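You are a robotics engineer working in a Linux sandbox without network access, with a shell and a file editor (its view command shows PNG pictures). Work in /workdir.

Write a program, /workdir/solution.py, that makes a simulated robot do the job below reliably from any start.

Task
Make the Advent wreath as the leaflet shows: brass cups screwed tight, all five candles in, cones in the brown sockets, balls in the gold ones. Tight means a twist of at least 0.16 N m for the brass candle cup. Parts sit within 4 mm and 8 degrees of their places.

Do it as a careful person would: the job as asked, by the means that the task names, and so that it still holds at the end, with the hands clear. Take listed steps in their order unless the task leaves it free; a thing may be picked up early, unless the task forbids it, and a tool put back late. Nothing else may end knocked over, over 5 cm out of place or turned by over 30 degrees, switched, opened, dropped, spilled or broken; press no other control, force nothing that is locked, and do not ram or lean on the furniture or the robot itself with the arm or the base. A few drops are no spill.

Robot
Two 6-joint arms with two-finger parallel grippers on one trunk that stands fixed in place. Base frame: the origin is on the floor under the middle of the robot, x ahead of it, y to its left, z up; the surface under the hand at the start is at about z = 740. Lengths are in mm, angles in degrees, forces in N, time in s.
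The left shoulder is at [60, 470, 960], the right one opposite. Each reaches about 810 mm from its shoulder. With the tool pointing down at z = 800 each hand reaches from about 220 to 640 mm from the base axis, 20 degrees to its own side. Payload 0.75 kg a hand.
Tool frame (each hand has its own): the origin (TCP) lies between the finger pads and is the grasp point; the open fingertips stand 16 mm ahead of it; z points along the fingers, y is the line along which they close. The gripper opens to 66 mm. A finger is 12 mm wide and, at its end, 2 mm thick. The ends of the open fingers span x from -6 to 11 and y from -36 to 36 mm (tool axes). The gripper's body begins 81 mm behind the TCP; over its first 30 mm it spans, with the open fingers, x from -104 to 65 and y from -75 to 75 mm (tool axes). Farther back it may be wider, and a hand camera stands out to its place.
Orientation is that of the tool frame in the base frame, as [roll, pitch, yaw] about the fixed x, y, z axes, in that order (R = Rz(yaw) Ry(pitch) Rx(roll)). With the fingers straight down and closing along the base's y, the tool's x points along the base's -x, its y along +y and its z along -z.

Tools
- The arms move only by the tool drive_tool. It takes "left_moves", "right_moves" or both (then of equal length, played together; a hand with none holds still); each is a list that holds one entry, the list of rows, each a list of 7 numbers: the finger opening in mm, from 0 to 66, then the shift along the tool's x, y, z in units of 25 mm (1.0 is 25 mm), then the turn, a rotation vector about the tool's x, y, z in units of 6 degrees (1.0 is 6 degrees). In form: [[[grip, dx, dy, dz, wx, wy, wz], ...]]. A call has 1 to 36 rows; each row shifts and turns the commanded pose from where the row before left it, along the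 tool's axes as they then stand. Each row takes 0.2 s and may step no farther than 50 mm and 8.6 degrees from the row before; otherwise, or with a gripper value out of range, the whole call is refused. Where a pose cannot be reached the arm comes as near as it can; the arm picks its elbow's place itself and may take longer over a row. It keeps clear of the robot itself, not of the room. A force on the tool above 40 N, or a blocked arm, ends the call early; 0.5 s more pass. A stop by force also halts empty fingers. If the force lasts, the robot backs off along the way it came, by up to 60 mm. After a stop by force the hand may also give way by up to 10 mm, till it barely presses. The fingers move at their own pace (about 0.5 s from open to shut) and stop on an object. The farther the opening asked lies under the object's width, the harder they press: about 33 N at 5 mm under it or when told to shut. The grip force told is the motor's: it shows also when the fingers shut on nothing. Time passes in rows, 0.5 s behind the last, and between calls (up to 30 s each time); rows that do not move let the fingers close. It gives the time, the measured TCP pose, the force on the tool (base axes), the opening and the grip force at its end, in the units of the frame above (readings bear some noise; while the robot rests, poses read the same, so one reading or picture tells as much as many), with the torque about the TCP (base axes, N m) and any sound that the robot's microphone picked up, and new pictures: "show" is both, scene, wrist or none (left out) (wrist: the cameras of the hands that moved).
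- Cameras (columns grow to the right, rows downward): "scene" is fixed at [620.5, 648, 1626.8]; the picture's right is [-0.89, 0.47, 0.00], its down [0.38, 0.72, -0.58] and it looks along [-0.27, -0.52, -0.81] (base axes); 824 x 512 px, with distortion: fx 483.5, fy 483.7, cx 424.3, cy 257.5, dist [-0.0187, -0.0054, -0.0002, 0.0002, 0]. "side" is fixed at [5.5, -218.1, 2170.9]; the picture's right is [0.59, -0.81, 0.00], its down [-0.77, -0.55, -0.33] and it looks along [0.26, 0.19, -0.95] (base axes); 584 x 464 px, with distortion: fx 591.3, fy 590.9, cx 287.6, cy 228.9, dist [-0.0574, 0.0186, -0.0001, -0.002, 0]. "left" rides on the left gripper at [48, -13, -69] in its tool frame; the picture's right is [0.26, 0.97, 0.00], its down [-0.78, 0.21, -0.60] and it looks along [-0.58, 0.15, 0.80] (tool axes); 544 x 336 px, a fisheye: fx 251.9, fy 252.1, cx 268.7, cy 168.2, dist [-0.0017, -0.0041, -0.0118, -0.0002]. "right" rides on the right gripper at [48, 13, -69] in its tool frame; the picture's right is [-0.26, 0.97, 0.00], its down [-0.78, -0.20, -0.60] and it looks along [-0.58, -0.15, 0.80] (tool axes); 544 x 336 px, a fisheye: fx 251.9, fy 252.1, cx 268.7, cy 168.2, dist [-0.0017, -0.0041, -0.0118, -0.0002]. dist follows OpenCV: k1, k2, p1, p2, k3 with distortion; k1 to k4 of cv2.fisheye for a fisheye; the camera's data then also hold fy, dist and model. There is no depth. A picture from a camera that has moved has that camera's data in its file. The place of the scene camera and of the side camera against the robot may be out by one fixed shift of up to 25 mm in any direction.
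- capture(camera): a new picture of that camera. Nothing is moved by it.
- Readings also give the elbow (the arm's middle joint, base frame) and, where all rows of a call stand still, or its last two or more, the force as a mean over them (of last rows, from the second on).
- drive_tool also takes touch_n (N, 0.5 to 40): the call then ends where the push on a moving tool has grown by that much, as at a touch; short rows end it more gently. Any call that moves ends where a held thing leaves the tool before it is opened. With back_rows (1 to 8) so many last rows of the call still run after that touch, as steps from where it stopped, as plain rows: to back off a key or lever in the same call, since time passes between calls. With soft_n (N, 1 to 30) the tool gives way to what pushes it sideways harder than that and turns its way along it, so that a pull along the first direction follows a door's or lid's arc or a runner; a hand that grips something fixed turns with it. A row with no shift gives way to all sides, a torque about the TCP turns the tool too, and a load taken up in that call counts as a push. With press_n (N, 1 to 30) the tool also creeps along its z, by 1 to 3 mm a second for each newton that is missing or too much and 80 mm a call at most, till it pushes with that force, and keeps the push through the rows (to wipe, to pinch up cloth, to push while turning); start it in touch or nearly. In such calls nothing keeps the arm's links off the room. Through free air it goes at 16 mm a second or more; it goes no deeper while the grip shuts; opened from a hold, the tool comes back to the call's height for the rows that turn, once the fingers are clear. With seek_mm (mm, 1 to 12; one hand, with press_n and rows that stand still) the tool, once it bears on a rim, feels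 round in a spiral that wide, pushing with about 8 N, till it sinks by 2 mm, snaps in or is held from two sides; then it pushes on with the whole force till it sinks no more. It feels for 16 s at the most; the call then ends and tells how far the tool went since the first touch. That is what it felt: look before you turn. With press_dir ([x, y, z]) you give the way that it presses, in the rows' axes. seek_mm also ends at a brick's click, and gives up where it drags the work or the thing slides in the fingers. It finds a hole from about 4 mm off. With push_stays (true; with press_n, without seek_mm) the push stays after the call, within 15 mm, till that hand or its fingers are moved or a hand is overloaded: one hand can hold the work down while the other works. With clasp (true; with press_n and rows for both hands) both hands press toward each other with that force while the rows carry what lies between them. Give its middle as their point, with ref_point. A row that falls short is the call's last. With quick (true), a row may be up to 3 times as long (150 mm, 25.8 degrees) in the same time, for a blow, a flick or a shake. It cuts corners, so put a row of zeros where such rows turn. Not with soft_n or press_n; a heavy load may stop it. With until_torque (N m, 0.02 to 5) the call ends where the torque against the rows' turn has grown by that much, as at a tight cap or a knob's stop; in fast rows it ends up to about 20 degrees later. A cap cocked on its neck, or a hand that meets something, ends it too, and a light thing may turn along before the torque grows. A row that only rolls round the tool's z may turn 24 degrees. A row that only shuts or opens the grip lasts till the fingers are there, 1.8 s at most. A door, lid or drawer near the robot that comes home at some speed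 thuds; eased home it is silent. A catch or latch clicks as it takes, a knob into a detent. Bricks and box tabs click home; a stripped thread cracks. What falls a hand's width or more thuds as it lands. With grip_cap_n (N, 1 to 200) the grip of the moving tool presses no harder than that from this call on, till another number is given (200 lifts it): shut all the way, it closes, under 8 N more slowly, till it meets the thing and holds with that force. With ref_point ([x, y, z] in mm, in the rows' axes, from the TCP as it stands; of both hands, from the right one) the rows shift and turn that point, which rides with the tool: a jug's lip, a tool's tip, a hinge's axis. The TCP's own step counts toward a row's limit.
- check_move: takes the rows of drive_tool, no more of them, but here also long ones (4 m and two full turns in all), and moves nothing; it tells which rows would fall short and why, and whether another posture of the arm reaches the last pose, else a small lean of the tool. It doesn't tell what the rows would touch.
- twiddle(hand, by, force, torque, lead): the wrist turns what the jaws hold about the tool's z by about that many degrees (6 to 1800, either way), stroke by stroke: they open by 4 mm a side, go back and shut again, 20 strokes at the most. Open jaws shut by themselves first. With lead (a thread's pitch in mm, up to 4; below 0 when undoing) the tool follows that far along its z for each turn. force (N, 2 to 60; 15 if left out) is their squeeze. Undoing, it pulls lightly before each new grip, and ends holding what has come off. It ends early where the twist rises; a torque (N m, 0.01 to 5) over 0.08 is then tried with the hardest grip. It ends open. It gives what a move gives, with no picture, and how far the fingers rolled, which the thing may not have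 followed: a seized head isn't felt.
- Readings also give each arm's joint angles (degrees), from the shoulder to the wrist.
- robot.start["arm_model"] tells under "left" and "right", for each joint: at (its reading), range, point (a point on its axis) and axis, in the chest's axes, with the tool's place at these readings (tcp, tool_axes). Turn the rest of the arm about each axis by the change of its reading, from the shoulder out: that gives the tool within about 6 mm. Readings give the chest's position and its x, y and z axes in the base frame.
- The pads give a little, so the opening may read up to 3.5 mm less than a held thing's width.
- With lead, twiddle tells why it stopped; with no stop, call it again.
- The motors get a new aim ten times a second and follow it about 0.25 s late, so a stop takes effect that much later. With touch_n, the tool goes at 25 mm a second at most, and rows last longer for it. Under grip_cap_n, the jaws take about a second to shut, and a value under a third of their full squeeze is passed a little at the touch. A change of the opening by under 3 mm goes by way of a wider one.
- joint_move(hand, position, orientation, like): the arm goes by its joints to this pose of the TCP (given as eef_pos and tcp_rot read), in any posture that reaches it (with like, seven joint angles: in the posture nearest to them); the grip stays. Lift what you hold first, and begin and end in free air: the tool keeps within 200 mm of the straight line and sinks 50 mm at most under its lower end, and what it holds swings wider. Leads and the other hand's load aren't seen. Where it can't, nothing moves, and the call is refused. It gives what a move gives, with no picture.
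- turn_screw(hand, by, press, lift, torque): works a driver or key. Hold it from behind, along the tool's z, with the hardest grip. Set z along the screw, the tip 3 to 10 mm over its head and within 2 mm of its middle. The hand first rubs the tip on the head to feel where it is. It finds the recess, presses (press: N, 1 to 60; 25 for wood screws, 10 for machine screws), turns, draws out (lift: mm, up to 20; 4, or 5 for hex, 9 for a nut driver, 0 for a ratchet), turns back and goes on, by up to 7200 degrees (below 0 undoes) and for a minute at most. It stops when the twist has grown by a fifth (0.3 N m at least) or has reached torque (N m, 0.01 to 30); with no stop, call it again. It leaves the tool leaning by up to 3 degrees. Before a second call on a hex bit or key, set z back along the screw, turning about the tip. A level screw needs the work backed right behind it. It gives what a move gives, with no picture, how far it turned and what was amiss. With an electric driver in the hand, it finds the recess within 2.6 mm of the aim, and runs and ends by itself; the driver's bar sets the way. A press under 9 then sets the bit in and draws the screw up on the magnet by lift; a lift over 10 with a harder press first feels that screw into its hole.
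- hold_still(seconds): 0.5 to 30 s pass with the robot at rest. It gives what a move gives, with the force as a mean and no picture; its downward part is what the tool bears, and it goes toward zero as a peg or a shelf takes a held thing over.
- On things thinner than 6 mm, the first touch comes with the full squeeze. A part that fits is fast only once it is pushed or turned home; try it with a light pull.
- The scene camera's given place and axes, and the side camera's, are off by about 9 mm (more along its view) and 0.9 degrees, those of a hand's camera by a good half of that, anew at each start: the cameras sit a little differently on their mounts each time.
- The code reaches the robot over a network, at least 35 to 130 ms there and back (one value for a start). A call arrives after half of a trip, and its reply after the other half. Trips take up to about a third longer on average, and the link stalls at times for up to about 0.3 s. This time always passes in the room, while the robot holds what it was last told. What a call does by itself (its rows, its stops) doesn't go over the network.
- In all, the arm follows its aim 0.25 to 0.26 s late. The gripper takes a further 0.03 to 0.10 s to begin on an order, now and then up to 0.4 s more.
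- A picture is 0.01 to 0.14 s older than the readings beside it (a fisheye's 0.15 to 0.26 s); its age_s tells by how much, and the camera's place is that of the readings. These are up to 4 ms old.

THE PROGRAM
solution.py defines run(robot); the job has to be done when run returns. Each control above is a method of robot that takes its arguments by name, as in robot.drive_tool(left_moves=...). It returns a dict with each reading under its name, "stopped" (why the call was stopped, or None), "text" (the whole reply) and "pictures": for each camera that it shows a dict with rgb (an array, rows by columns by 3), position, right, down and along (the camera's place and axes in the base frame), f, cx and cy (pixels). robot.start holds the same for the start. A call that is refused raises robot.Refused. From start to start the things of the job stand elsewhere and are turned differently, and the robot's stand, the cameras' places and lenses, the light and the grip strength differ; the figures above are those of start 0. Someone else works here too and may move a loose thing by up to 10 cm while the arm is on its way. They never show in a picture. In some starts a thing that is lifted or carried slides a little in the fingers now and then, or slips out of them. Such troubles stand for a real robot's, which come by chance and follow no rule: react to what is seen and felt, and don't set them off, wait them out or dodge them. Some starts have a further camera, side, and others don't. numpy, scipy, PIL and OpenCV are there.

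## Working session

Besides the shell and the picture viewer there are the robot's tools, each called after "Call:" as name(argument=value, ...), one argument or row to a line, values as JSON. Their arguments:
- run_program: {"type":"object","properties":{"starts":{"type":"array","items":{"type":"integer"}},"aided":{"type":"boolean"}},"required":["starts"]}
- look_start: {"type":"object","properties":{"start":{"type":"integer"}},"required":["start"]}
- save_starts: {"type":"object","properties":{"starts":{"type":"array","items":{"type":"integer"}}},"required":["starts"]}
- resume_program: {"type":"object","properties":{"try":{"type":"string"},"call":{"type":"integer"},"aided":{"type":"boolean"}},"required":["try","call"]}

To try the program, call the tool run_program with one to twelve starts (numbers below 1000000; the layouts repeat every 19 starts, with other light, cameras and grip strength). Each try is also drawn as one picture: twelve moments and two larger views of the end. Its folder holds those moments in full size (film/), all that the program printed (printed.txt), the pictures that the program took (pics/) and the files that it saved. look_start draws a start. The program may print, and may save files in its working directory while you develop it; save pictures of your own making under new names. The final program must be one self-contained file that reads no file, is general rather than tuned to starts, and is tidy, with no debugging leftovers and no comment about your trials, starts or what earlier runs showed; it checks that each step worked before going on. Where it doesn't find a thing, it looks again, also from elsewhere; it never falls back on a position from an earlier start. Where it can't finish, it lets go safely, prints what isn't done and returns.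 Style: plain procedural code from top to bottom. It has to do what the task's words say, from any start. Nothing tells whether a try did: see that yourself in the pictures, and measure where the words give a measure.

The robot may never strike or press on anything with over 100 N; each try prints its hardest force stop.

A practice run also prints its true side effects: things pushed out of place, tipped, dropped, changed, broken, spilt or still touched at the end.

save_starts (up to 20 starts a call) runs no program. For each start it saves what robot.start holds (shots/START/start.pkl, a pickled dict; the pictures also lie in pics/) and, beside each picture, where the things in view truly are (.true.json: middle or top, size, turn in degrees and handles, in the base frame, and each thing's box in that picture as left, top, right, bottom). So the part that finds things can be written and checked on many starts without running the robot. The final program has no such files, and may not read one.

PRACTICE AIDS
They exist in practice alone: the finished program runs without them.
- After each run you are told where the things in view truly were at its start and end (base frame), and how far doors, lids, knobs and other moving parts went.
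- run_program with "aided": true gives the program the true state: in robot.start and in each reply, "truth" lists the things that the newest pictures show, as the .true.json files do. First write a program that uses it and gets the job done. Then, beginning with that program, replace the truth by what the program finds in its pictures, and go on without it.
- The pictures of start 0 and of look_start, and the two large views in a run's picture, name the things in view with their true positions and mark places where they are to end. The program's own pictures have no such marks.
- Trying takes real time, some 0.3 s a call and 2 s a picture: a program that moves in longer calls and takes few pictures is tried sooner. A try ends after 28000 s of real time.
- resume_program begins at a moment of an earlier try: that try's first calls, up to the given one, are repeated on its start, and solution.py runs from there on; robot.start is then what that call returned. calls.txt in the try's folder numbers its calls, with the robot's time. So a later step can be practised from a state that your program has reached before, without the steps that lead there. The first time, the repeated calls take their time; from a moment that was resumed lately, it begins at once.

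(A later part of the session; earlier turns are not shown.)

```bash
cd /workdir/dev; cat p8_run.py p9_debug.py build.py; cat steps.txt; cat lg sm
```

```text
# ---------------------------------------------------------------- the job

STEPS = ("cup", "pillar", "cone", "ball", "candle")
NAMES = {"cup": "brass cups screwed tight", "pillar": "pillar candle in the dish", "cone": "cones in the brown sockets",
         "ball": "balls in the gold sockets", "candle": "red candles in the cups"}


def unfinished(kind):
    parts = mounted(kind)
    return [k for k in BELONGS[kind] if k not in parts or not parts[k]["home"]]


def carry(route):
    hand, thing, angle, place = route
    pick_up(hand, thing, angle)
    put_in(hand, place)


def next_cup():
    stud = bring_round(unfinished("cup"))
    if stud not in mounted("cup"):
        route = best_route([t for t in WORLD["things"] if t["kind"] == "cup" and t["place"] is None], [stud])
        if route is None:
            raise Trouble("no loose cup is within reach")
        carry(route)
    screw_tight(mounted("cup")[stud])


def next_part(kind):
    """Fill the place farthest from the loose parts; if no hand reaches both, pass a part on by way of a nearer place."""
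    parts, todo = mounted(kind), unfinished(kind)
    loose = [t for t in WORLD["things"] if t["kind"] == kind and t["place"] is None]
    supplier = shoulder("left" if kind in PICKS else "right")
    for place in sorted(todo, key=lambda k: (k not in parts, -np.linalg.norm(spot(k, 0) - supplier))):
        route = best_route([parts[place]] if place in parts else loose, [place])
        if route is None and place not in parts:
            stages = [k for k in BELONGS[kind] if best_route(loose, [k]) and best_route([part_at(kind, k)], [place])]
            route = best_route([parts[k] for k in stages if k in parts], [place]) or best_route(loose, stages)
        if route:
            return carry(route)
    raise Trouble("no loose %s is within reach" % kind)


def recover(trouble):
    """Free the hands and look at everything again."""
    print("Trouble:", trouble)
    DEBUG('TROUBLE', trouble)
    for hand in SIDE:
        free_hand(hand)
    survey()


def do_step(kind):
    """Work on one step of the leaflet till it is done, looking again after each trouble."""
    trouble = None
    for _ in range(24):
        try:
            if trouble:
                recover(trouble)
                trouble = None
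            if not unfinished(kind):
                if kind == "cup":
                    turn_ring_to(0)
                return True
            next_cup() if kind == "cup" else next_part(kind)
        except Trouble as error:
            trouble = error
            WORLD["troubles"] += 1
            if WORLD["troubles"] > 2:
                break
    print("Giving up:", trouble)
    return False


def run(robot):
    begin(robot)
    try:
        calibrate()
        WORLD.update({"ring at first": WORLD["ring"][1], "wall": WORLD["ring"][0][1] - WALL_FROM_RING, "troubles": 0})
        survey()
        for kind in DEBUG_STEPS():
            if not do_step(kind):
                break
        for hand in SIDE:
            free_hand(hand)
            park(hand)
    except Trouble as trouble:
        print("Trouble:", trouble)
    DEBUG('END')
    for kind in STEPS:
        if unfinished(kind):
            print("Not done: %s (%d missing)" % (NAMES[kind], len(unfinished(kind))))

# ---------------------------------------------------------------- debugging (not in the final program)
import pickle as _pickle, os as _os, time as _time
np.set_printoptions(suppress=True, linewidth=220, precision=2)
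_N = [0]
_LOG = [None]
def DEBUG(*args):
    import copy
    if _LOG[0] is None: _LOG[0] = open('debug.txt', 'a', buffering=1)
    out = []; view = None; fits = []
    for a in args:
        if isinstance(a, dict) and 'image' in a: view = a
        elif isinstance(a, dict) and 'good' in a:
            fits.append(a); out.append('[n%d s%.2f p%s sp%s]' % (a['count'], a['share'], a['p'].round(1), a['spread'][:3].round(1)))
        elif isinstance(a, (float, np.floating)): out.append('%.2f' % a)
        else: out.append(str(a))
    tag = ''
    if view is not None:
        if 'id' not in view:
            _N[0] += 1; view['id'] = _N[0]
        _os.makedirs('dbg', exist_ok=True)
        keep = {k: v for k, v in view.items() if k not in ('maps', 'free', 'depth', 'image')}
        keep['png'] = cv2.imencode('.png', view['image'].astype(np.uint8))[1]
        keep['fits'] = view['fits'] = view.get('fits', []) + [{k: f[k] for k in ('uv', 'good', 'p', 'R')} for f in fits]
        keep['ARM'] = copy.deepcopy({h: {k: v for k, v in a.items() if k != 'view'} for h, a in ARM.items()}); keep['WORLD'] = copy.deepcopy({k: v for k, v in WORLD.items() if k != 'robot'})
        keep['text'] = ' '.join(out)[:60]
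        _pickle.dump(keep, open('dbg/%03d.pkl' % view['id'], 'wb')); tag = '#%d' % view['id']
    rb = WORLD.get('robot')
    _LOG[0].write('c%d t%.0f %s %s\n' % (getattr(rb, 'n', 0), getattr(rb, 't', 0), tag, ' '.join(out)))

class Spy:
    def __init__(self, robot):
        self.robot = robot; self.start = robot.start; self.Refused = robot.Refused; self.n = 0; self.t = 0; self.truth = robot.start.get('truth')
        self.f = open('replies.txt', 'a', buffering=1); self.raw = open('raw.pkl', 'ab')
    def __getattr__(self, name):
        fn = getattr(self.robot, name)
        def call(**k):
            r = fn(**k); self.n += 1; self.t = r.get('t', self.t); self.last = r
            if r.get('truth'): self.truth = r['truth']
            if name != 'capture':
                _pickle.dump((self.n, name, k, {a: b for a, b in r.items() if a not in ('pictures', 'truth')}, {h: ARM[h].get('command') for h in ARM}), self.raw); self.raw.flush()
            hand = k.get('hand') or ('left' if 'left_moves' in k else 'right')
            extra = [l for l in r['text'].split('\n') if not l.startswith(('t:', 'left_', 'right_', 'chest', 'taken')) and 'joints allow' not in l]
            if name != 'capture':
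                self.f.write('c%d t%.1f %s %s %s pos%s F%s T%s g%s/%s %s %s\n' % (self.n, self.t, name, hand, {a: (len(b[0]) if a.endswith('moves') else b) for a, b in k.items() if a != 'hand'},
                    r.get(hand + '_eef_pos'), r.get(hand + '_ft_force'), r.get(hand + '_wrist_torque'), r.get(hand + '_grip_width'), r.get(hand + '_gripper_force'), r.get('stopped') or '', extra or ''))
            return r
        return call

def SOUNDS():
    return [l for l in WORLD['robot'].last['text'].split('\n') if 'sound' in l or 'heard' in l or 'click' in l] or ''
def TRUTH(p, r=25):
    return [(t['name'][:6], t['centre'], t['yaw'], t['tilt'], t['foot_top_z']) for t in WORLD['robot'].truth or [] if np.linalg.norm((np.array(t['centre']) - p)[:2]) < r or 'ring' in t['name']]

def DEBUG_STEPS():
    try: return eval(open('/workdir/dev/steps.txt').read()).get(int(_os.getcwd().split('start')[-1]), STEPS)
    except Exception: return STEPS
import sys,glob,os
os.chdir('/workdir/dev')
src=''.join(open(f).read() for f in sorted(glob.glob('p[1-9]_*.py')))
open('core.py','w').write(src)
if len(sys.argv)>1: src+="\n"+open("xlib.py").read()+"\n"+open(sys.argv[1]).read()
else: src=src.replace('def run(robot):','def _run(robot):')+'\ndef run(robot):\n    _run(Spy(robot))\n'
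open('/workdir/solution.py','w').write(src)
import symtable,builtins
top=symtable.symtable(src,'solution.py','exec'); known={s.get_name() for s in top.get_symbols() if s.is_assigned() or s.is_imported() or s.is_namespace()}|set(dir(builtins)); used=set()
def walk(t):
    for s in t.get_symbols():
        if s.is_global() and s.is_referenced():
            used.add(s.get_name())
            if s.get_name() not in known: print('UNDEFINED',s.get_name(),'in',t.get_name())
    for c in t.get_children(): walk(c)
walk(top)
un=[n for n in known-set(dir(builtins))-used if n!='run']
if un: print('unused',un)
{0:('cup','candle'),3:('cup','candle'),1:('pillar','cone','ball'),2:('pillar','ball','cone'),5:('cone','ball')}
#!/bin/bash
# lg RUN [pattern to exclude]
f=$(ls -d /workdir/runs/$1* | head -1)/debug.txt
grep -v -E -e ' cal |survey|seated\?|follow|  part |   miss' ${2:+-e "$2"} $f | sed -E 's/np.float64//g; s/ +/ /g; s/\[ /[/g' | cut -c1-${3:-220}
#!/bin/bash
# sm RUN [extra exclude] [width]: one line per part
./lg $1 " ring |locate|routes|box|leaflet|held|lower|push|stroke${2:+|$2}" 150 | cut -d' ' -f1,3- | sed -E 's/\[\(.fir wr.*//; s/sp\[[^]]*\]//' | awk '{printf "%s; ", $0} /placed|TROUBLE|tight/{print ""}' | sed -E 's/c[0-9]+ try [a-z]+ /t/g; s/c[0-9]+ (gripped|place) /\1 /g' | cut -c1-${3:-330}
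```

```bash
cd /workdir/dev; cat p3_vision.py p4_ring.py
```

```text
# ---------------------------------------------------------------- pictures

# Corners of one finger: tool x, distance outward from its pad, tool z.
FINGER = np.array([(9, 0, 17.5), (-0.5, 0, 17), (9, 2, 17), (-0.5, 2, 17), (-15, 0, -45), (22, 0, -45),
                   (20, 16, -28), (-12, 16, -28), (22, 40, -45), (-20, 40, -45), (-22, 0, -80), (25, 0, -80),
                   (25, 42, -80), (-22, 42, -80)], float)


def project(view, points):
    """Fisheye pixel positions of points in the base frame."""
    Q = (np.asarray(points, float) - view["c"]) @ view["R"]
    r = np.hypot(Q[..., 0], Q[..., 1]) + 1e-9
    angle = np.arctan2(r, Q[..., 2])
    a2, d = np.minimum(angle, 1.35) ** 2, view["dist"]
    s = angle * (1 + a2 * (d[0] + a2 * (d[1] + a2 * (d[2] + a2 * d[3])))) / r
    return np.stack([view["cx"] + view["f"] * Q[..., 0] * s, view["cy"] + view["fy"] * Q[..., 1] * s], -1)


def sample(image, uv, border=cv2.BORDER_CONSTANT):
    uv = np.asarray(uv, np.float32)
    return cv2.remap(image, uv[..., 0], uv[..., 1], cv2.INTER_LINEAR, borderMode=border)


def ramp(x, low, high):
    return np.clip((x - low) / (high - low), 0, 1)


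def table_colour(rgb):
    """The wood's colour in this camera, as a reference for white balance and brightness."""
    x = rgb[::3, ::3].reshape(-1, 3).astype(float) + 1
    warm, yellow = np.log(x[:, 0] / x[:, 1]), np.log(x[:, 1] / x[:, 2])
    wood = (x[:, 1] > 60) & (warm > -0.03) & (warm < 0.4) & (yellow > 0.13) & (yellow < 0.6)
    return np.median(x[wood], 0) if wood.sum() > 100 else np.array([170.0, 148.0, 115.0])


def colour_maps(rgb, wood):
    """How much each pixel looks like each material, from 0 to 1."""
    x = cv2.GaussianBlur(rgb.astype(np.float32), (0, 0), 0.7) / np.float32(wood) + 0.05
    warm, yellow, light = np.log(x[..., 0] / x[..., 1]), np.log(x[..., 1] / x[..., 2]), x.mean(2)
    gold = ramp(yellow, 0.1, 0.45) * ramp(warm, -0.2, -0.05) * ramp(warm, 0.7, 0.45)
    green = ramp(warm, -0.12, -0.3)
    return {"gold": gold,
            "shiny": np.maximum(gold, ramp(light, 0.5, 0.9) * ramp(warm, -0.3, -0.15)),
            "brown": ramp(warm, -0.12, 0.18),
            "green": green * ramp(light, 0.9, 0.6),
            "stem": ramp(light, 0.5, 0.25) * ramp(warm, 0.0, -0.12),
            "cone": ramp(warm - 0.3 * (light - 0.35), 0.03, 0.14) * ramp(yellow, 0.55, 0.35) * ramp(warm, 0.7, 0.5),
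            "red": ramp(warm, 0.45, 0.8),
            "timber": ramp(warm, 0.06, 0.13) * ramp(warm, 0.6, 0.45) * ramp(yellow, 0.45, 0.3) * ramp(light, 0.45, 0.6),
            "wax": ramp(warm + yellow, 0.08, -0.2) * ramp(light, 0.3, 0.5),
            "card": ramp(yellow, -0.05, -0.13) * ramp(light, 0.35, 0.55)}


def paint(view, mask, points, value, grow=0):
    """Fill the picture of the convex hull of these points."""
    pairs = points[:, None] + (points[None] - points[:, None]) * np.linspace(0, 0.5, 5)[:, None, None, None]
    uv = project(view, pairs.reshape(-1, 3) if len(points) < 20 else points)
    hull = cv2.convexHull(np.clip(uv, -2000, 2000).round().astype(np.int32))
    cv2.fillConvexPoly(mask, hull, float(value))
    if grow:
        cv2.polylines(mask, [hull], True, float(value), 2 * grow)


def place_camera(view):
    """Set the camera's true pose, and what the fingers hide, from the arm's calibration."""
    arm = ARM[view["hand"]]
    view["tool"] = p, R = forward(view["hand"], view["q"] + arm["offset"])
    view["c"], view["R"] = p + R @ arm["camera"][0], R @ arm["camera"][1]
    rows, columns = view["image"].shape[:2]
    free = np.zeros((rows, columns), np.uint8)
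    cv2.circle(free, (columns // 2, rows // 2), columns // 2 - 12, 1, -1)
    free[:3] = free[-3:] = 0
    for side in (1, -1):
        corners = FINGER * [1, side, 1] + [0, side * view["width"] / 2, 0]
        for part in (corners[:8], corners[4:]):
            paint(view, free, p + part @ R.T, 0, grow=2)
    view["free"] = free
    return view


def make_view(hand, picture, q, width):
    view = {key: picture[key] for key in ("f", "fy", "cx", "cy", "dist")}
    view.update(hand=hand, q=q.copy(), width=width, image=picture["rgb"].astype(np.float32),
                maps=colour_maps(picture["rgb"], ARM[hand]["wood"]))
    return place_camera(view)


def look(hand):
    """A picture from the resting hand."""
    arm = ARM[hand]
    drive(hand, [arm["q"]], rest=1)
    picture = WORLD["robot"].capture(camera=hand)["pictures"][hand]
    arm["view"] = make_view(hand, picture, arm["q"], arm["width"])
    return arm["view"]


# ---------------------------------------------------------------- outline fitting

def radial(a):
    return np.stack([np.cos(a), np.sin(a), 0 * a], -1)


def oriented(points, tangents, normals, eye):
    """For edge points, the outward directions square to both the edge and the line of sight."""
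    outward = unit(np.cross(points - eye, tangents))
    return points, outward * np.sign((outward * normals).sum(1))[:, None]


def silhouette(profile, eye, step):
    """Outline of a body of revolution; its profile lists (radius, height) from the bottom up."""
    profile = np.array(profile, float)
    away, toward = np.hypot(eye[0], eye[1]) + 1e-6, np.arctan2(eye[1], eye[0])
    d = np.diff(profile, axis=0)
    length = np.hypot(d[:, 0], d[:, 1])
    out, up = d[:, 1] / length, -d[:, 0] / length
    points, tangents, normals = [], [], []
    for i in range(len(d)):
        if abs(out[i]) > 1e-6:
            n = max(1, round(length[i] / step))
            r, z = (profile[i] + np.outer((np.arange(n) + 0.5) / n, d[i])).T
            cosine = (r - up[i] / out[i] * (eye[2] - z)) / away
            seen = np.abs(cosine) < 1
            for side in (1, -1):
                e = radial(toward + side * np.arccos(cosine[seen]))
                points.append(e * r[seen, None] + np.outer(z[seen], UP))
                tangents.append(e * d[i, 0] + d[i, 1] * UP)
                normals.append(e * out[i] + up[i] * UP)
        if i and d[i - 1, 0] * d[i, 1] > d[i - 1, 1] * d[i, 0]:
            r, z = profile[i]
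            n = max(8, int(2 * np.pi * r / step))
            a = (np.arange(n) + 0.5) * 2 * np.pi / n
            facing = [out[k] * (away * np.cos(a) - r) + up[k] * (eye[2] - z) for k in (i - 1, i)]
            e = radial(a[facing[0] * facing[1] < 0] + toward)
            points.append(e * r + z * UP)
            tangents.append(np.cross(UP, e))
            normals.append(e * (out[i] + out[i - 1]) + (up[i] + up[i - 1]) * UP)
    P, M = oriented(np.concatenate(points), np.concatenate(tangents), np.concatenate(normals), eye)
    outer = ~pierces(profile, eye, P + 0.3 * M)
    return P[outer], M[outer]


def pierces(profile, eye, points):
    """Whether the sight lines through these points meet the body of revolution."""
    profile = np.array(profile, float)
    slices = np.concatenate([profile[:-1] + np.diff(profile, axis=0) * s for s in (0, 0.25, 0.5, 0.75)])
    ray = points - eye
    reach = (slices[:, 1] - eye[2]) / np.where(np.abs(ray[:, 2:]) < 1e-6, 1e-6, ray[:, 2:])
    return ((np.hypot(eye[0] + reach * ray[:, :1], eye[1] + reach * ray[:, 1:2]) < slices[:, 0]) & (reach > 0)).any(1)


def circle(radius, z, eye, step):
    n = max(8, int(2 * np.pi * radius / step))
    e = radial(np.arange(n) * 2 * np.pi / n)
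    return oriented(e * radius + z * UP, np.cross(UP, e), e, eye)


def tube(radius, bottom, top):
    return [(0, bottom), (radius, bottom), (radius, top), (0, top)]


def find_edges(view, material, uv, normal, span):
    """Along each normal: where the material ends (pixels from uv), and how clearly; "any" takes any contrast."""
    t = np.arange(-span - 3, span + 3.01, 0.5)
    grid = uv[:, None] + normal[:, None] * t[:, None]
    colour = sample(view["image"], grid, cv2.BORDER_REPLICATE)
    values = np.log(colour + 12) if material == "any" else \
        sample(view["maps"][material], grid, cv2.BORDER_REPLICATE)[..., None]
    total = np.pad(np.cumsum(values, 1), ((0, 0), (1, 0), (0, 0)))
    i = np.arange(6, len(t) - 6)
    drop = (total[:, i] - total[:, i - 5] - total[:, i + 6] + total[:, i + 1]) / 5
    drop = np.linalg.norm(drop, axis=2) / (np.linalg.norm(drop, axis=2) + 0.15) if material == "any" else drop[..., 0]
    rows = np.arange(len(uv))
    best = np.argmax(drop * (1 - 0.3 * (t[i] / span) ** 2), 1)
    window = colour[rows[:, None], best[:, None] + np.arange(13)]
    contrast = window[:, -3:].mean(1) - window[:, :3].mean(1)
    slope = np.maximum(0, (np.diff(window, axis=1) * contrast[:, None]).sum(2)) ** 2 + 1e-6
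    return t[best + 6] + (slope * (np.arange(12) - 5.5) / 2).sum(1) / slope.sum(1), drop[rows, best]


def match_edges(view, edges, p, R, span):
    """Per visible edge point: its miss in pixels, its weight and the miss's rate with the pose."""
    parts = [e for e in edges((view["c"] - p) @ R) if len(e[0])]
    P = p + np.concatenate([e[0] for e in parts]) @ R.T
    M = np.concatenate([e[1] for e in parts]) @ R.T
    material = np.concatenate([[e[2]] * len(e[0]) for e in parts])
    label = np.concatenate([[e[3]] * len(e[0]) for e in parts])
    uv = project(view, P)
    seen = sample(view["free"], uv[None])[0] > 0
    if "depth" in view:
        seen &= sample(view["depth"], uv[None].round())[0] > np.linalg.norm(P - view["c"], axis=1)
    P, M, material, label, uv = P[seen], M[seen], material[seen], label[seen], uv[seen]
    along = unit(project(view, P + 0.1 * unit(np.cross(M, P - view["c"]))) - uv)
    rate = (project(view, P + 0.1 * M) - uv) / 0.1
    rate -= along * (rate * along).sum(1)[:, None]
    miss, clear = np.zeros(len(P)), np.zeros(len(P))
    for name in set(material):
        m = material == name
        miss[m], clear[m] = find_edges(view, name, uv[m], unit(rate[m]), span)
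    J = np.hstack([M, np.cross(P - p, M)]) * np.linalg.norm(rate, axis=1)[:, None]
    return miss, ramp(clear, 0.15, 0.45), J, label, uv


def doubt(place, turn):
    """Information matrix of a pose known to so many mm and degrees, per axis."""
    return np.diag(1 / np.r_[np.ones(3) * place, np.radians(np.ones(3) * turn)] ** 2)


def fit(views, edges, p, R, prior, spans=(10, 6, 4, 3), slack=1.0, centre=None):
    """Move a body until its edges lie on those in the pictures; slack is the model's roughness in pixels."""
    p0, R0 = (p, R) if centre is None else centre
    for span in spans:
        miss, weight, J, label, uv = [np.concatenate(x) for x in zip(*[match_edges(v, edges, p, R, span) for v in views])]
        x, x0 = np.zeros(6), np.r_[p - p0, to_vector(R @ R0.T)]
        for k in range(5):
            scale = max(0.6 * slack, span / (2 + k))
            w = weight / (1 + ((miss - J @ x) / scale) ** 2) ** 2 / scale ** 2 / 4
            information = J.T @ (J * w[:, None])
            x = np.linalg.solve(information + prior, J.T @ (w * miss) - prior @ x0)
        p, R = p + x[:3], from_vector(x[3:]) @ R
    good = (np.abs(miss - J @ x) < 1.3 * slack) & (weight > 0.3)
    return {"p": p, "R": R, "good": good, "count": int(good.sum()), "share": good.sum() / (len(good) + 1),
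            "label": label, "uv": uv, "information": information,
            "spread": np.sqrt(np.diag(np.linalg.inv(information + prior)))}


# ---------------------------------------------------------------- the ring

# Twelve places round the ring, 30 degrees apart: brown socket, gold socket, stud, and so on.
RING_RADIUS, SOCKET_TOP, WASHER_TOP = 122.0, 38.0, 21.5
PLACES = RING_RADIUS * radial(np.radians(30.0 * np.arange(12) - 15))
CENTRE = 12
SOCKET, DISH = tube(7.4, 19.7, SOCKET_TOP), tube(30.8, 7.4, 22.4)


def spot(place, height):
    """The point at this height above the table over a place of the ring."""
    p, R = WORLD["ring"]
    return np.r_[p[:2], TABLE + height] + (0 if place == CENTRE else R @ PLACES[place])


def mounted(kind):
    """The parts of this kind on the ring, by place."""
    return {t["place"]: t for t in WORLD["things"] if t["kind"] == kind and t["place"] is not None}


def set_ring(p, R):
    """Take a new pose of the ring; what is on it goes along."""
    WORLD["ring"] = np.r_[p[:2], TABLE], level(R)
    for thing in WORLD["things"]:
        if thing["place"] is not None:
            thing["p"] = spot(thing["place"], SEAT[thing["kind"]])


def ring_edges(eye):
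    """The edges of the ring and its cups, in its frame (origin on the table)."""
    cups, edges = mounted("cup"), []
    for k, place in enumerate(PLACES):
        local = eye - place
        step = np.linalg.norm(local - 30 * UP) / 84
        if k % 3 < 2:
            P, M = silhouette(SOCKET, local, step)
            edges.append((P + place, M, "shiny" if k % 3 else "brown", k))
        elif k in cups:
            P, M = silhouette(SHAPE["cup"], local - SEAT["cup"] * UP, 1.4 * step)
            edges.append((P + place + SEAT["cup"] * UP, M, "gold", k))
        else:
            P, M = circle(11.0, WASHER_TOP, local, step)
            edges.append((P + place, M, "shiny", k))
    step = np.linalg.norm(eye) / 50
    edges.append((*silhouette(DISH, eye, step), "gold", CENTRE))
    for k in range(4):
        along, across = rot_z(k * np.pi / 2).T[:2]
        for out in (across, -across):
            top = eye @ out < 11.8
            P = np.outer(np.arange(38, 76, step), along) + 11.8 * out + 6.9 * top * UP
            P, M = oriented(P, along, out + (UP if top else -UP), eye)
            keep = ~pierces(DISH, eye, P)
            edges.append((P[keep], M[keep], "green", CENTRE + 1))
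    return edges


def top_view(view, material, xs, ys, z):
    """A material's map laid out on a level plane, and where the picture shows that plane."""
    X, Y = np.meshgrid(xs, ys, indexing="ij")
    uv = project(view, np.stack([X, Y, np.full_like(X, z)], -1))
    seen = sample(view["free"], uv).astype(np.float32)
    return sample(view["maps"][material], uv) * seen, seen


def search_ring(view):
    """Find the ring anywhere on the table in one picture from above; None if it is not there."""
    xs, ys = np.arange(100.0, 750, 3), np.arange(-450.0, 400, 3)
    green, seen = top_view(view, "green", xs, ys, TABLE + 20)
    r = np.hypot(*np.meshgrid(np.arange(-60, 61) * 3.0, np.arange(-60, 61) * 3.0))
    band, beside = (r > 95) & (r < 150), ((r > 40) & (r < 80)) | ((r > 165) & (r < 180))
    score = cv2.filter2D(green, -1, np.float32(band / band.sum() - beside / beside.sum()), borderType=cv2.BORDER_CONSTANT)
    i, j = np.unravel_index(np.argmax(score), score.shape)
    if score[i, j] < 0.15:
        return None
    maps = [cv2.GaussianBlur(top_view(view, m, xs, ys, TABLE + z)[0], (0, 0), 1.5)
            for m, z in (("brown", 32), ("gold", 30), ("gold", 22))]
    maps[0] = maps[0] - 2 * maps[1]
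    guesses = []
    for yaw in to_vector(WORLD["ring"][1])[2] + np.radians(np.arange(-45, 45, 2.5)):
        spots = PLACES @ rot_z(yaw).T / 3
        di, dj = np.meshgrid(np.arange(-6, 7), np.arange(-6, 7), indexing="ij")
        total = sum(sample(maps[k % 3], np.stack([j + dj + s[1], i + di + s[0]], -1)) for k, s in enumerate(spots))
        n = np.argmax(total)
        guesses.append((total.flat[n], yaw, xs[i] + 3 * di.flat[n], ys[j] + 3 * dj.flat[n]))
    fits = [fit([view], ring_edges, np.array([x, y, TABLE]), rot_z(yaw), doubt(12, 3), (8, 6, 4, 3, 3))
            for _, yaw, x, y in sorted(guesses, reverse=True)[:3]]
    best = max(fits, key=lambda f: f["count"])
    return best if best["share"] > 0.5 and best["count"] > 60 else None


def level(R):
    """The turn about the vertical that is nearest to these axes."""
    return rot_z(np.arctan2(R[1, 0] - R[0, 1], R[0, 0] + R[1, 1]))


def solve_calibration():
    """Both arms' joint offsets and camera mounts, and the ring's pose, that explain all sightings of the ring."""
    ring_p, ring_R = WORLD["ring"]
    per_arm = np.r_[np.radians([2.0, 0.7, 0.7, 2.5, 2.5, 3.0]), [5.0] * 3, np.radians([0.6] * 3)]
    expected = np.r_[per_arm, per_arm, 50, 50, 0.2]

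    def unpack(y):
        x = y * expected
        arms = {hand: (e[:6], ARM[hand]["mount"][0] + e[6:9], from_vector(e[9:]) @ ARM[hand]["mount"][1])
                for hand, e in zip(SIDE, (x[:12], x[12:24]))}
        return arms, (np.array([ring_p[0] + x[24], ring_p[1] + x[25], TABLE]), rot_z(x[26]) @ ring_R)

    def misfit(y):
        arms, (p1, R1) = unpack(y)
        errors = [y]
        for hand, q, seen_p, seen_R, weight in WORLD["sightings"]:
            offset, camera_p, camera_R = arms[hand]
            p, R = forward(hand, q + offset)
            c, C = p + R @ camera_p, R @ camera_R
            turn = C @ seen_R @ R1.T
            errors.append(weight @ np.r_[c + C @ seen_p - p1, (turn - turn.T)[[2, 0, 1], [1, 2, 0]] / 2])
        return np.concatenate(errors)

    solved = least_squares(misfit, np.r_[WORLD["calibration"], 0, 0, 0], loss="soft_l1", f_scale=2.5, max_nfev=12).x
    WORLD["calibration"], WORLD["misfit"] = solved[:24], np.sqrt(np.mean(misfit(solved) ** 2))
    arms, WORLD["ring"] = unpack(solved)
    for hand, arm in ARM.items():
        arm["offset"], arm["camera"] = arms[hand][0], arms[hand][1:]
        arm["p"], arm["R"] = forward(hand, arm["q"] + arm["offset"])


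def sighting(view, found):
    """The ring's pose in the camera's frame, with a weight that allows for the arm's play."""
    lever = np.eye(6)
    lever[:3, 3:] = np.cross(np.eye(3), found["p"] - view["c"]).T
    covariance = np.linalg.inv(found["information"] + doubt(50, 20)) + lever @ np.linalg.inv(doubt(0.4, 0.12)) @ lever.T
    weight = np.linalg.cholesky(np.linalg.inv(covariance)).T
    return view["hand"], view["q"], (found["p"] - view["c"]) @ view["R"], view["R"].T @ found["R"], weight


def add_sighting(view, first):
    """Find the ring in a picture and improve the calibration with it."""
    found = None if first else fit([view], ring_edges, *WORLD["ring"], doubt(12, 3), (12, 8, 5, 3, 3))
    if found is None or found["share"] < 0.6:
        found = search_ring(view)
    if found is None:
        return False
    if not WORLD["sightings"]:
        set_ring(found["p"], found["R"])
    WORLD["sightings"].append(sighting(view, found))
    solve_calibration()
    hand = view["hand"]; DEBUG(hand, 'cal', view, found, np.degrees(ARM[hand]['offset']), ARM[hand]['camera'][0], WORLD['ring'][0], WORLD['misfit'])
    return True


def sight_ring(hand):
    """Look at the ring from several postures; returns how often it was seen."""
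    seen = 0
    # distance short of the ring's centre, height above the table, turn from the arm's bearing, pitch
    for back, height, turn, pitch in ((120, 230, 0, -8), (110, 190, 0, 0), (80, 170, -65, 0), (90, 145, -30, 20),
                                      (110, 140, 0, 35), (90, 145, 30, 20), (80, 170, 65, 0), (110, 140, 0, 0),
                                      (170, 250, -45 * SIDE[OTHER[hand]], -10)):
        centre = WORLD["ring"][0]
        yaw = bearing(hand, centre)
        R = pointing(yaw + turn, pitch)
        p = centre - back * radial(np.radians(yaw)) + height * UP
        while joints_for(hand, p + 15 * radial(np.radians(yaw)), R) is None and np.linalg.norm(p - centre) < 400:
            p = p - 10 * radial(np.radians(yaw))
        swing(hand, p, R)
        seen += add_sighting(look(hand), first=seen == 0)
    swing(hand, *parking(hand))
    return seen


def calibrate():
    """Solve for both arms' and cameras' errors; begin anew if the sightings do not agree."""
    swing("left", *parking("left"))
    for _ in range(3):
        WORLD.update(sightings=[], calibration=np.zeros(24))
        if min(sight_ring("right"), sight_ring("left")) >= 5 and WORLD["misfit"] < 3:
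            return
    raise Trouble("the ring was not seen well enough")


def begin(robot):
    start = robot.start
    WORLD.update(robot=robot, things=[], boxes={}, surveys=0,
                 ring=(np.array([400.0, -50.0, TABLE]), np.eye(3)),
                 leaflet=(np.array([620.0, -50.0, TABLE]), np.eye(3)))
    for hand in SIDE:
        picture = start["pictures"][hand]
        p, R = read_pose(start, hand)
        axes = Rotation.from_matrix(np.array([picture["right"], picture["down"], picture["along"]]).T).as_matrix()
        mount = R.T @ (np.array(picture["position"]) - p), R.T @ axes
        ARM[hand] = {"offset": np.zeros(6), "bias": np.zeros(6), "mount": mount, "camera": mount,
                     "grip": OPEN, "held": None, "adrift": True, "wood": table_colour(picture["rgb"])}
    note(start)
    for hand, arm in ARM.items():
        arm["command"] = arm["q"] - droop(hand, arm["q"])
        anchor(hand)
```

```bash
cd /workdir/dev; cat p5_things.py; cat ed.py; grep -n "def lower" -A32 e1.py | head -80
```

```text
# ---------------------------------------------------------------- the parts

# A part is a dict: kind, p (the middle of its foot), axis (foot to top), place (on the ring, or None), home.
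PICKS = ("cone", "ball")
BELONGS = {"cup": (2, 5, 8, 11), "pillar": (CENTRE,), "cone": (0, 3, 6, 9), "ball": (1, 4, 7, 10),
           "candle": (2, 5, 8, 11)}
COLOUR = {"cup": "gold", "pillar": "wax", "cone": "cone", "ball": "gold", "candle": "red"}
SHAPE = {"cup": [(0, 0), (20, 0), (20, 12), (14, 12), (14, 36), (0, 36)],
         "pillar": [(0, 0), (25, 0), (25, 95), (19.5, 100), (0, 100)],
         "cone": [(0, 24), (9, 25), (14.5, 31), (16, 39), (14.5, 49), (11, 57), (6.5, 64), (3, 69), (0, 69)],
         "ball": [(19 * np.sin(a), 48 - 19 * np.cos(a)) for a in np.radians(np.arange(0, 181, 15))],
         "candle": [(0, 0), (10.5, 0), (10.5, 20), (7.2, 142), (5, 150), (0, 150)]}
STEM = tube(2.75, 0, 26)
# Each part as a few balls along its axis: height and radius.
BLOBS = {"cup": [(8, 18), (26, 14)], "pillar": [(25, 24), (55, 24), (85, 22)], "cone": [(38, 15), (55, 11)],
         "ball": [(48, 19)], "candle": [(50, 9), (80, 8), (110, 8), (140, 7)]}
MIDDLE = {"cup": 20.0, "pillar": 75.0, "cone": 42.0, "ball": 48.0, "candle": 90.0}
# The angles from upright at which a part can rest.
TILTS = {"cup": (0, 104, 180), "pillar": (0, 90), "cone": (0, 70), "ball": (0, 70), "candle": (0, 91)}
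# Heights above the table of a part's foot: where it meets its place, and where it ends.
MOUTH = {"cup": 30.5, "pillar": 22.4, "cone": 38.0, "ball": 38.0, "candle": 58.0}
SEAT = {"cup": 22.0, "pillar": 10.0, "cone": 20.0, "ball": 20.0, "candle": 35.0}
# The wooden holders: length, width and height.
BOXES = {"rack": (224.0, 62.0, 32.0), "block": (256.0, 130.0, 25.0)}
RACK_FLOOR = 6.0
LEAFLET_WIDTH, LEAFLET_LEAN, LEAFLET_HEIGHT = 424.0, np.radians(18), 285.0


def new_part(kind, p, axis=UP, place=None):
    return {"kind": kind, "p": p, "axis": axis, "place": place, "home": False}


def forget(thing):
    WORLD["things"] = [t for t in WORLD["things"] if t is not thing]


def standing(thing):
    return thing["axis"][2] > 0.95


def axes_along(axis):
    side = unit(np.cross(UP, axis) + [0, 1e-6, 0])
    return np.array([np.cross(side, axis), side, axis]).T


def slices(kind):
    """A part's radius and height at close steps, with its stem or wick."""
    profile = np.array(SHAPE[kind][1:-1][::3 if kind == "ball" else 1], float)
    if kind in PICKS:
        profile = np.vstack([STEM[1], (STEM[1][0], 23), profile, (4, SHAPE[kind][-1][1])])
    elif kind != "cup":
        profile = np.vstack([profile, (2, profile[-1, 1] + 8)])
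    steps = [np.linspace(a, b, int((b[1] - a[1]) / 20) + 1, endpoint=False) for a, b in zip(profile, profile[1:])]
    return np.vstack(steps + [profile[-1]])


SLICES = {kind: slices(kind) for kind in SHAPE}


def held_part(hand, tool=None):
    """What the hand holds, as a part in the base frame."""
    held, (p, R) = ARM[hand]["held"], tool or here(hand)
    return new_part(held["kind"], p + R @ held["p"], R @ held["axis"])


def pieces(thing):
    """A part as convex pieces, each a set of points."""
    rim = radial(np.arange(10) * np.pi / 5)
    hoops = [thing["p"] + (r * rim + z * UP) @ axes_along(thing["axis"]).T for r, z in SLICES[thing["kind"]]]
    return [np.vstack(pair) for pair in zip(hoops, hoops[1:])]


def with_depth(view, ignore=None, hold=True):
    """The picture together with a map of how far one sees before some known part is in the way."""
    things = [t for t in WORLD["things"] if t is not ignore]
    if hold and ARM[view["hand"]]["held"]:
        things.append(held_part(view["hand"], view["tool"]))
    depth = np.full(view["free"].shape, 1e4, np.float32)
    blocks = [(np.linalg.norm(points - view["c"], axis=1).max() + 8, points) for t in things for points in pieces(t)
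              if ((points - view["c"]) @ view["R"][:, 2]).min() > 0]
    for distance, points in sorted(blocks, key=lambda block: -block[0]):
        paint(view, depth, points, distance, grow=2)
    return dict(view, depth=depth)


def part_edges(kind, above=-1.0):
    """The edges of a part from some height up, in a frame that lies at its middle."""
    def edges(eye):
        step = np.linalg.norm(eye) / 90
        eye = eye + MIDDLE[kind] * UP
        P, M = silhouette(SHAPE[kind], eye, step)
        found = [(P, M, COLOUR[kind], 0)]
        if kind == "pillar":
            top = P[:, 2] > 94
            rim, outward = circle(*SHAPE[kind][2], eye, step)
            near = ((eye - rim) * rim)[:, :2].sum(1) > 0
            found = [(P[top], M[top], "wax", 0), (P[~top], M[~top], "any", 0), (rim[near], outward[near], "any", 0)]
        if kind in PICKS:
            P, M = silhouette(STEM, eye, step / 2)
            keep = (P[:, 2] < 21) & ~pierces(SHAPE[kind], eye, P + 3 * UP)
            found.append((P[keep], M[keep], "stem", 1))
        return [(P[P[:, 2] > above] - MIDDLE[kind] * UP, M[P[:, 2] > above], *rest) for P, M, *rest in found]
    return edges


def fit_part(views, thing, prior, off_by, above=-1.0):
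    """Fit a part's outline; the result's p and axis are those of a part."""
    kind = thing["kind"]
    middle = thing["p"] + MIDDLE[kind] * thing["axis"]
    scale = max(v["f"] / np.linalg.norm(v["c"] - middle) for v in views)
    spans = np.clip(np.round(off_by * scale * np.array([1.3, 0.8, 0.45, 0.25, 0.15])), 3, 40)
    found = fit(views, part_edges(kind, above), middle, axes_along(thing["axis"]), prior, spans,
                slack=max(1.0, scale * (1.2 if kind == "cone" else 0.35)))
    found["axis"] = found["R"][:, 2]
    found["p"] = found["p"] - MIDDLE[kind] * found["axis"]
    return found


def fit_resting(views, thing, off_by):
    """Fit a part that rests about where it is thought to be."""
    kind, above = thing["kind"], -1.0
    if thing["place"] is not None:
        prior, above = doubt([off_by, off_by, 2.0], 3.0), MOUTH[kind] - SEAT[kind] - 10 * (kind == "cup")
    elif not standing(thing):
        prior = doubt([off_by, off_by, 3.0], [3.0, 3.0, 10.0])
    else:
        prior, above = doubt([off_by, off_by, 1.0], 0.7), 30.0 if kind == "candle" else -1.0
    return fit_part(views, thing, prior, off_by, above)


# ---------------------------------------------------------------- surveying the table

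def colour_at(views, material, groups):
    """A material's mean strength at each group of points; a picture counts where it shows all of them."""
    total, weight = 0.0, 0.15
    for view in views:
        uv = project(view, groups)
        seen = sample(view["free"], uv).min(1) * (300 / np.linalg.norm(groups[:, 0] - view["c"], axis=1)) ** 2
        total, weight = total + seen * sample(view["maps"][material], uv).mean(1), weight + seen
    return total / weight


def votes(views, kind, feet, axis):
    """How much the pictures look as if a part were at each of these spots."""
    total, weight = np.zeros(len(feet)), np.full(len(feet), 0.15)
    for view in views:
        inside, outside = [], []
        for z, r in BLOBS[kind]:
            centre = feet + z * axis
            sight = unit(centre - view["c"])
            side = unit(np.cross(sight, axis))
            rise = np.cross(side, sight)
            inside += [centre + 0.6 * r * d for d in (side, -side, rise, -rise)]
            outside += [centre + (r + 7) * d for d in (side, -side)]
            if z == BLOBS[kind][-1][0]:
                outside.append(centre + (r + 14) * rise)
            if z == BLOBS[kind][0][0] and kind != "candle":
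                outside.append(centre - (r + 14) * rise)
        uv = project(view, np.stack(inside + outside, 1))
        value, n = sample(view["maps"][COLOUR[kind]], uv), len(inside)
        seen = sample(view["free"], uv[:, :n]).min(1) * (300 / np.linalg.norm(feet - view["c"], axis=1)) ** 2
        total += seen * (value[:, :n].mean(1) - value[:, n:].mean(1))
        weight += seen
    return total / weight


def box_distance(name, points):
    """How far points are from a wooden holder: sideways, and above it."""
    p, R = WORLD["boxes"][name]
    local = (points - p) @ R
    return (np.abs(local[:, :2]) - np.array(BOXES[name][:2]) / 2).max(1), local[:, 2] - BOXES[name][2]


def ground_under(points):
    """The height above the table of what a part would rest on at these points."""
    height = 20.0 * (np.abs(np.linalg.norm((points - WORLD["ring"][0])[:, :2], axis=1) - RING_RADIUS) < 32)
    for name in WORLD["boxes"]:
        height[box_distance(name, points)[0] < 0] = BOXES[name][2]
    return height


def tilted(heading, tilt):
    return rot_z(np.radians(heading)) @ rot_y(np.radians(tilt)) @ UP


def nearest_views(views, thing):
    """The three closest pictures that show a part clear of the fingers."""
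    points = [thing["p"] + z * thing["axis"] + r * d for z, r in BLOBS[thing["kind"]] for d in (*np.eye(3), *-np.eye(3))]
    return sorted(views, key=lambda v: np.linalg.norm(v["c"] - thing["p"])
                  + 1e3 * (1 - sample(v["free"], project(v, points)[None]).mean()))[:3]


def turn_to_stem(views, thing, tilt):
    """Swing a lying pick about its middle till its stem is where the pictures show one."""
    middle = thing["p"] + MIDDLE[thing["kind"]] * thing["axis"]
    axes = np.array([tilted(heading, tilt) for heading in range(0, 360, 4)])
    stems = middle + axes[:, None] * (np.arange(4.0, 21, 4) - MIDDLE[thing["kind"]])[:, None]
    thing["axis"] = axes[np.argmax(colour_at(views, "stem", stems))]
    thing["p"] = middle - MIDDLE[thing["kind"]] * thing["axis"]


def candidates(views, kind, tilt, most):
    """The likeliest poses of a kind of part that rests at this tilt, each checked by its outline."""
    X, Y = np.meshgrid(np.arange(PLATFORM_EDGE + 10, 800, 5.0), np.arange(-740.0, 700, 5.0))
    middles = np.stack([X.ravel(), Y.ravel(), np.full(X.size, TABLE)], -1)
    ground = ground_under(middles)
    if kind == "candle" and tilt == 0:
        ground[ground == BOXES["rack"][2]] = RACK_FLOOR
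    sine, cosine = np.sin(np.radians(tilt)), np.cos(np.radians(tilt))
    middles[:, 2] += ground + (SLICES[kind] @ [sine, -cosine]).max() + MIDDLE[kind] * cosine
    middles = middles[leaflet_distance(middles) > 5]
    strength = np.concatenate([colour_at(views, COLOUR[kind], m[:, None]) for m in np.array_split(middles, 3)])
    middles = middles[np.argsort(-strength)[:max(1, min(4000, np.sum(strength > 0.3)))]]
    axes = [tilted(heading, tilt) for heading in range(0, 360, 20 if tilt % 180 else 360)]
    score = np.array([votes(views, kind, middles - MIDDLE[kind] * axis, axis) for axis in axes])
    found = []
    while len(found) < most and score.max() > 0.12:
        i, j = np.unravel_index(np.argmax(score), score.shape)
        score[:, np.linalg.norm(middles - middles[j], axis=1) < 34] = 0
        guesses = [new_part(kind, middles[j] - MIDDLE[kind] * axes[i], axes[i])]
        near = nearest_views(views, guesses[0])
        if tilt % 180 and kind in PICKS:
            guesses[0].update({key: fit_resting(near, guesses[0], 6)[key] for key in ("p", "axis")})
            turn_to_stem(near, guesses[0], tilt)
        elif tilt % 180:
            length = SHAPE[kind][-1][1]
            guesses.append(new_part(kind, guesses[0]["p"] + length * axes[i], axes[(i + 9) % 18]))
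        outline = max((fit_resting(near, guess, 7) for guess in guesses), key=lambda f: f["share"])
        found.append(dict(new_part(kind, outline["p"], outline["axis"] if tilt else UP),
                          share=outline["share"] * (0.8 if tilt else 1)))
    return found


def likelihood(views, thing):
    return thing["share"] * votes(views, thing["kind"], thing["p"][None], thing["axis"])[0]


def explain(views, thing):
    """Add a part to the known ones and wipe it from the pictures' colour maps."""
    WORLD["things"].append(thing)
    for view in views:
        for points in pieces(thing):
            if ((points - view["c"]) @ view["R"][:, 2]).min() > 0:
                paint(view, view["maps"][COLOUR[thing["kind"]]], points, 0, grow=1)


def list_parts(views):
    """Find all parts anew: first those on the ring, then the loose ones, likeliest first."""
    before, WORLD["things"] = WORLD["things"], [t for t in WORLD["things"] if t["place"] is not None]
    seated = []
    for kind, places in BELONGS.items():
        for place in places:
            known = mounted(kind).get(place)
            thing = known or new_part(kind, spot(place, SEAT[kind]), place=place)
            outline = fit_resting([with_depth(v, thing) for v in nearest_views(views, thing)], thing, 3)
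            thing["share"] = outline["share"]
            DEBUG('seated?', kind, place, known is not None, outline, likelihood(views, thing))
            if (known and kind == "cup" and known["home"]) or likelihood(views, thing) > (0.08 if known else 0.3):
                seated.append(thing)
    WORLD["things"] = []
    for thing in seated:
        explain(views, thing)
    missing = {kind: len(places) - len(mounted(kind)) for kind, places in BELONGS.items()}
    found = [c for kind, n in missing.items() if n for tilt in TILTS[kind] for c in candidates(views, kind, tilt, n + 4)]
    while found:
        scores = [likelihood(views, c) for c in found]
        thing = found.pop(int(np.argmax(scores)))
        if max(scores) < 0.08:
            break
        DEBUG('part', thing['kind'], thing['p'], thing['axis'], thing['share'], max(scores))
        explain(views, thing)
        missing[thing["kind"]] -= 1
        found = [c for c in found if missing[c["kind"]]]


def find_boxes(views):
    """Place the candle rack and the pick block by their redder wood."""
    xs, ys = np.arange(100.0, 800, 5), np.arange(-740.0, 700, 5)
    layers = [top_view(view, "timber", xs, ys, TABLE + 28) for view in views]
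    timber = sum(colour for colour, _ in layers) / (sum(seen for _, seen in layers) + 0.1)
    around = np.stack([*np.meshgrid(np.arange(-32, 33) * 5.0, np.arange(-32, 33) * 5.0, indexing="ij")], -1)
    table = np.stack(np.meshgrid(xs, ys, [TABLE], indexing="ij"), -1).reshape(-1, 3)
    for name, (length, width, _) in BOXES.items():
        best = []
        for yaw in np.radians(np.arange(0, 180, 3)):
            gap = (np.abs(around @ rot_z(yaw)[:2, :2]) - [length / 2, width / 2]).max(-1)
            inside, border = gap < 0, (gap > 0) & (gap < 20)
            score = cv2.filter2D(timber, -1, np.float32(inside / inside.sum() - border / border.sum()),
                                 borderType=cv2.BORDER_CONSTANT)
            best.append((score.max(), yaw, int(score.argmax())))
        score, yaw, i = max(best)
        DEBUG('box', name, table[i], np.degrees(yaw), score)
        if score > 0.15:
            WORLD["boxes"][name] = table[i], rot_z(yaw)
            timber[box_distance(name, table)[0].reshape(timber.shape) < 15] = 0


def leaflet_distance(points):
    """How far points are from the leaflet, a tent card whose frame lies amid its front foot."""
    p, R = WORLD["leaflet"]
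    x, y, z = np.moveaxis((points - p) @ R, -1, 0)
    depth = LEAFLET_HEIGHT * np.tan(LEAFLET_LEAN)
    face = (np.abs(x - depth) - depth) * np.cos(LEAFLET_LEAN) + z * np.sin(LEAFLET_LEAN)
    gaps = np.array([np.maximum(face, z - LEAFLET_HEIGHT), np.abs(y) - LEAFLET_WIDTH / 2])
    return np.where(gaps.min(0) > 0, np.hypot(*gaps), gaps.max(0))


def find_leaflet(views):
    """Place the leaflet where white card meets the table along its foot and both its sides."""
    slope, half = np.array([np.sin(LEAFLET_LEAN), 0, np.cos(LEAFLET_LEAN)]), LEAFLET_WIDTH / 2
    across = np.array([0.0, 1.0, 0.0])
    rim = [(y * across, -slope) for y in np.linspace(-190, 190, 12)]
    rim += [(s * half * across + h * slope, s * across) for s in (1, -1) for h in (10, 25, 40, 55, 70)]
    P, out = (np.array(x) for x in zip(*rim))
    X, Y = np.meshgrid(np.arange(480.0, 760, 6), np.arange(-300.0, 240, 10))
    feet = np.stack([X.ravel(), Y.ravel(), np.full(X.size, TABLE)], -1)
    best = []
    for yaw in np.radians(np.arange(-21, 22, 3)):
        score = np.zeros(len(feet))
        for view in views:
            uv = [project(view, feet[:, None] + (P + d * out) @ rot_z(yaw).T) for d in (-6, 8)]
            white = [sample(view["maps"]["card"], u) for u in uv]
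            score += ((white[0] - white[1]) * sample(view["free"], uv[0]) * sample(view["free"], uv[1])).sum(1)
        best.append((score.max(), yaw, int(score.argmax())))
    score, yaw, i = max(best)
    WORLD["leaflet"] = feet[i], rot_z(yaw)
    DEBUG('leaflet', feet[i], np.degrees(yaw), score)


def find_ring(views):
    """Place the ring by these pictures, wherever it is now."""
    views = [with_depth(view) for view in views]
    found = fit(views, ring_edges, *WORLD["ring"], doubt([10, 10, 2], [1, 1, 4]), (12, 8, 5, 3, 3))
    if found["share"] < 0.55:
        found = max(filter(None, map(search_ring, views)), key=lambda f: f["count"], default=None)
    if found is None:
        raise Trouble("the ring was not found")
    DEBUG('find ring', found, np.degrees(to_vector(found['R'])))
    set_ring(found["p"], found["R"])


def survey():
    """Look over the whole table with both hands, from somewhat different places each time."""
    dx, dy, turn = ((0, 0, 0), (-30, 35, 25), (15, -35, -25))[WORLD["surveys"] % 3]
    WORLD["surveys"] += 1
    views, of_ring = [], []
    for hand in sorted(SIDE, key=parked):
        s = SIDE[hand]
        for x, y, yaw, pitch in ((310, 70, -30, -8), (290, 210, -20, -10), (450, 270, 0, 0), (460, 450, 0, 0),
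                                 (290, 460, 0, -15), (270, 380, -60, -15)):
            travel(hand, np.array([x + dx, s * (y + dy), 1000.0]), pointing(s * (yaw + turn), pitch), OPEN)
            views.append(look(hand))
            DEBUG('survey', views[-1])
        of_ring += views[-6:-4]
        park(hand)
    find_ring(of_ring)
    find_leaflet([view for k, view in enumerate(views) if k % 6 < 4])
    find_boxes(views)
    list_parts(views)
    DEBUG('surveyed', views[-1])
def sub(f,a,b):
    s=open(f).read(); assert s.count(a)==1,(f,a,s.count(a)); open(f,'w').write(s.replace(a,b))
def cut(f,a,b,new):
    s=open(f).read(); i=s.index(a); j=s.index(b,i+1) if b else len(s); open(f,'w').write(s[:i]+new+s[j:])
43:cut('p7_skills.py','def lower','def let_go','''def lower(hand, mouth, depth):
44-    """Lower the held part in short steps till it gets no farther; returns how deep that is."""
45-    foot, before = ARM[hand]["held"]["p"], -99.0
46-    reached = mouth[2] - tip_at(hand, foot)[2]
47-    while before + 2 < reached < depth + 4:
48-        nudge(hand, foot, mouth - (reached + 6) * UP, step=3)
49-        before, reached = reached, mouth[2] - tip_at(hand, foot)[2]
50-        DEBUG('   lower', tip_at(hand, foot) - mouth, ARM[hand]['wrench'][:3], ARM[hand]['width'], SOUNDS())
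51-    return reached
52-
53-
54-''')
55-sub('p8_run.py','''        for kind in STEPS:
56-            if not do_step(kind):''','''        for kind in DEBUG_STEPS():
57-            if not do_step(kind):''')
58-sub('p8_run.py','WORLD["troubles"] > 6','WORLD["troubles"] > 2')
59-open('p9_debug.py','a').write('''
60-def DEBUG_STEPS():
61-    try: return eval(open('/workdir/dev/steps.txt').read()).get(int(_os.getcwd().split('start')[-1]), STEPS)
62-    except Exception: return STEPS
63-''')
```

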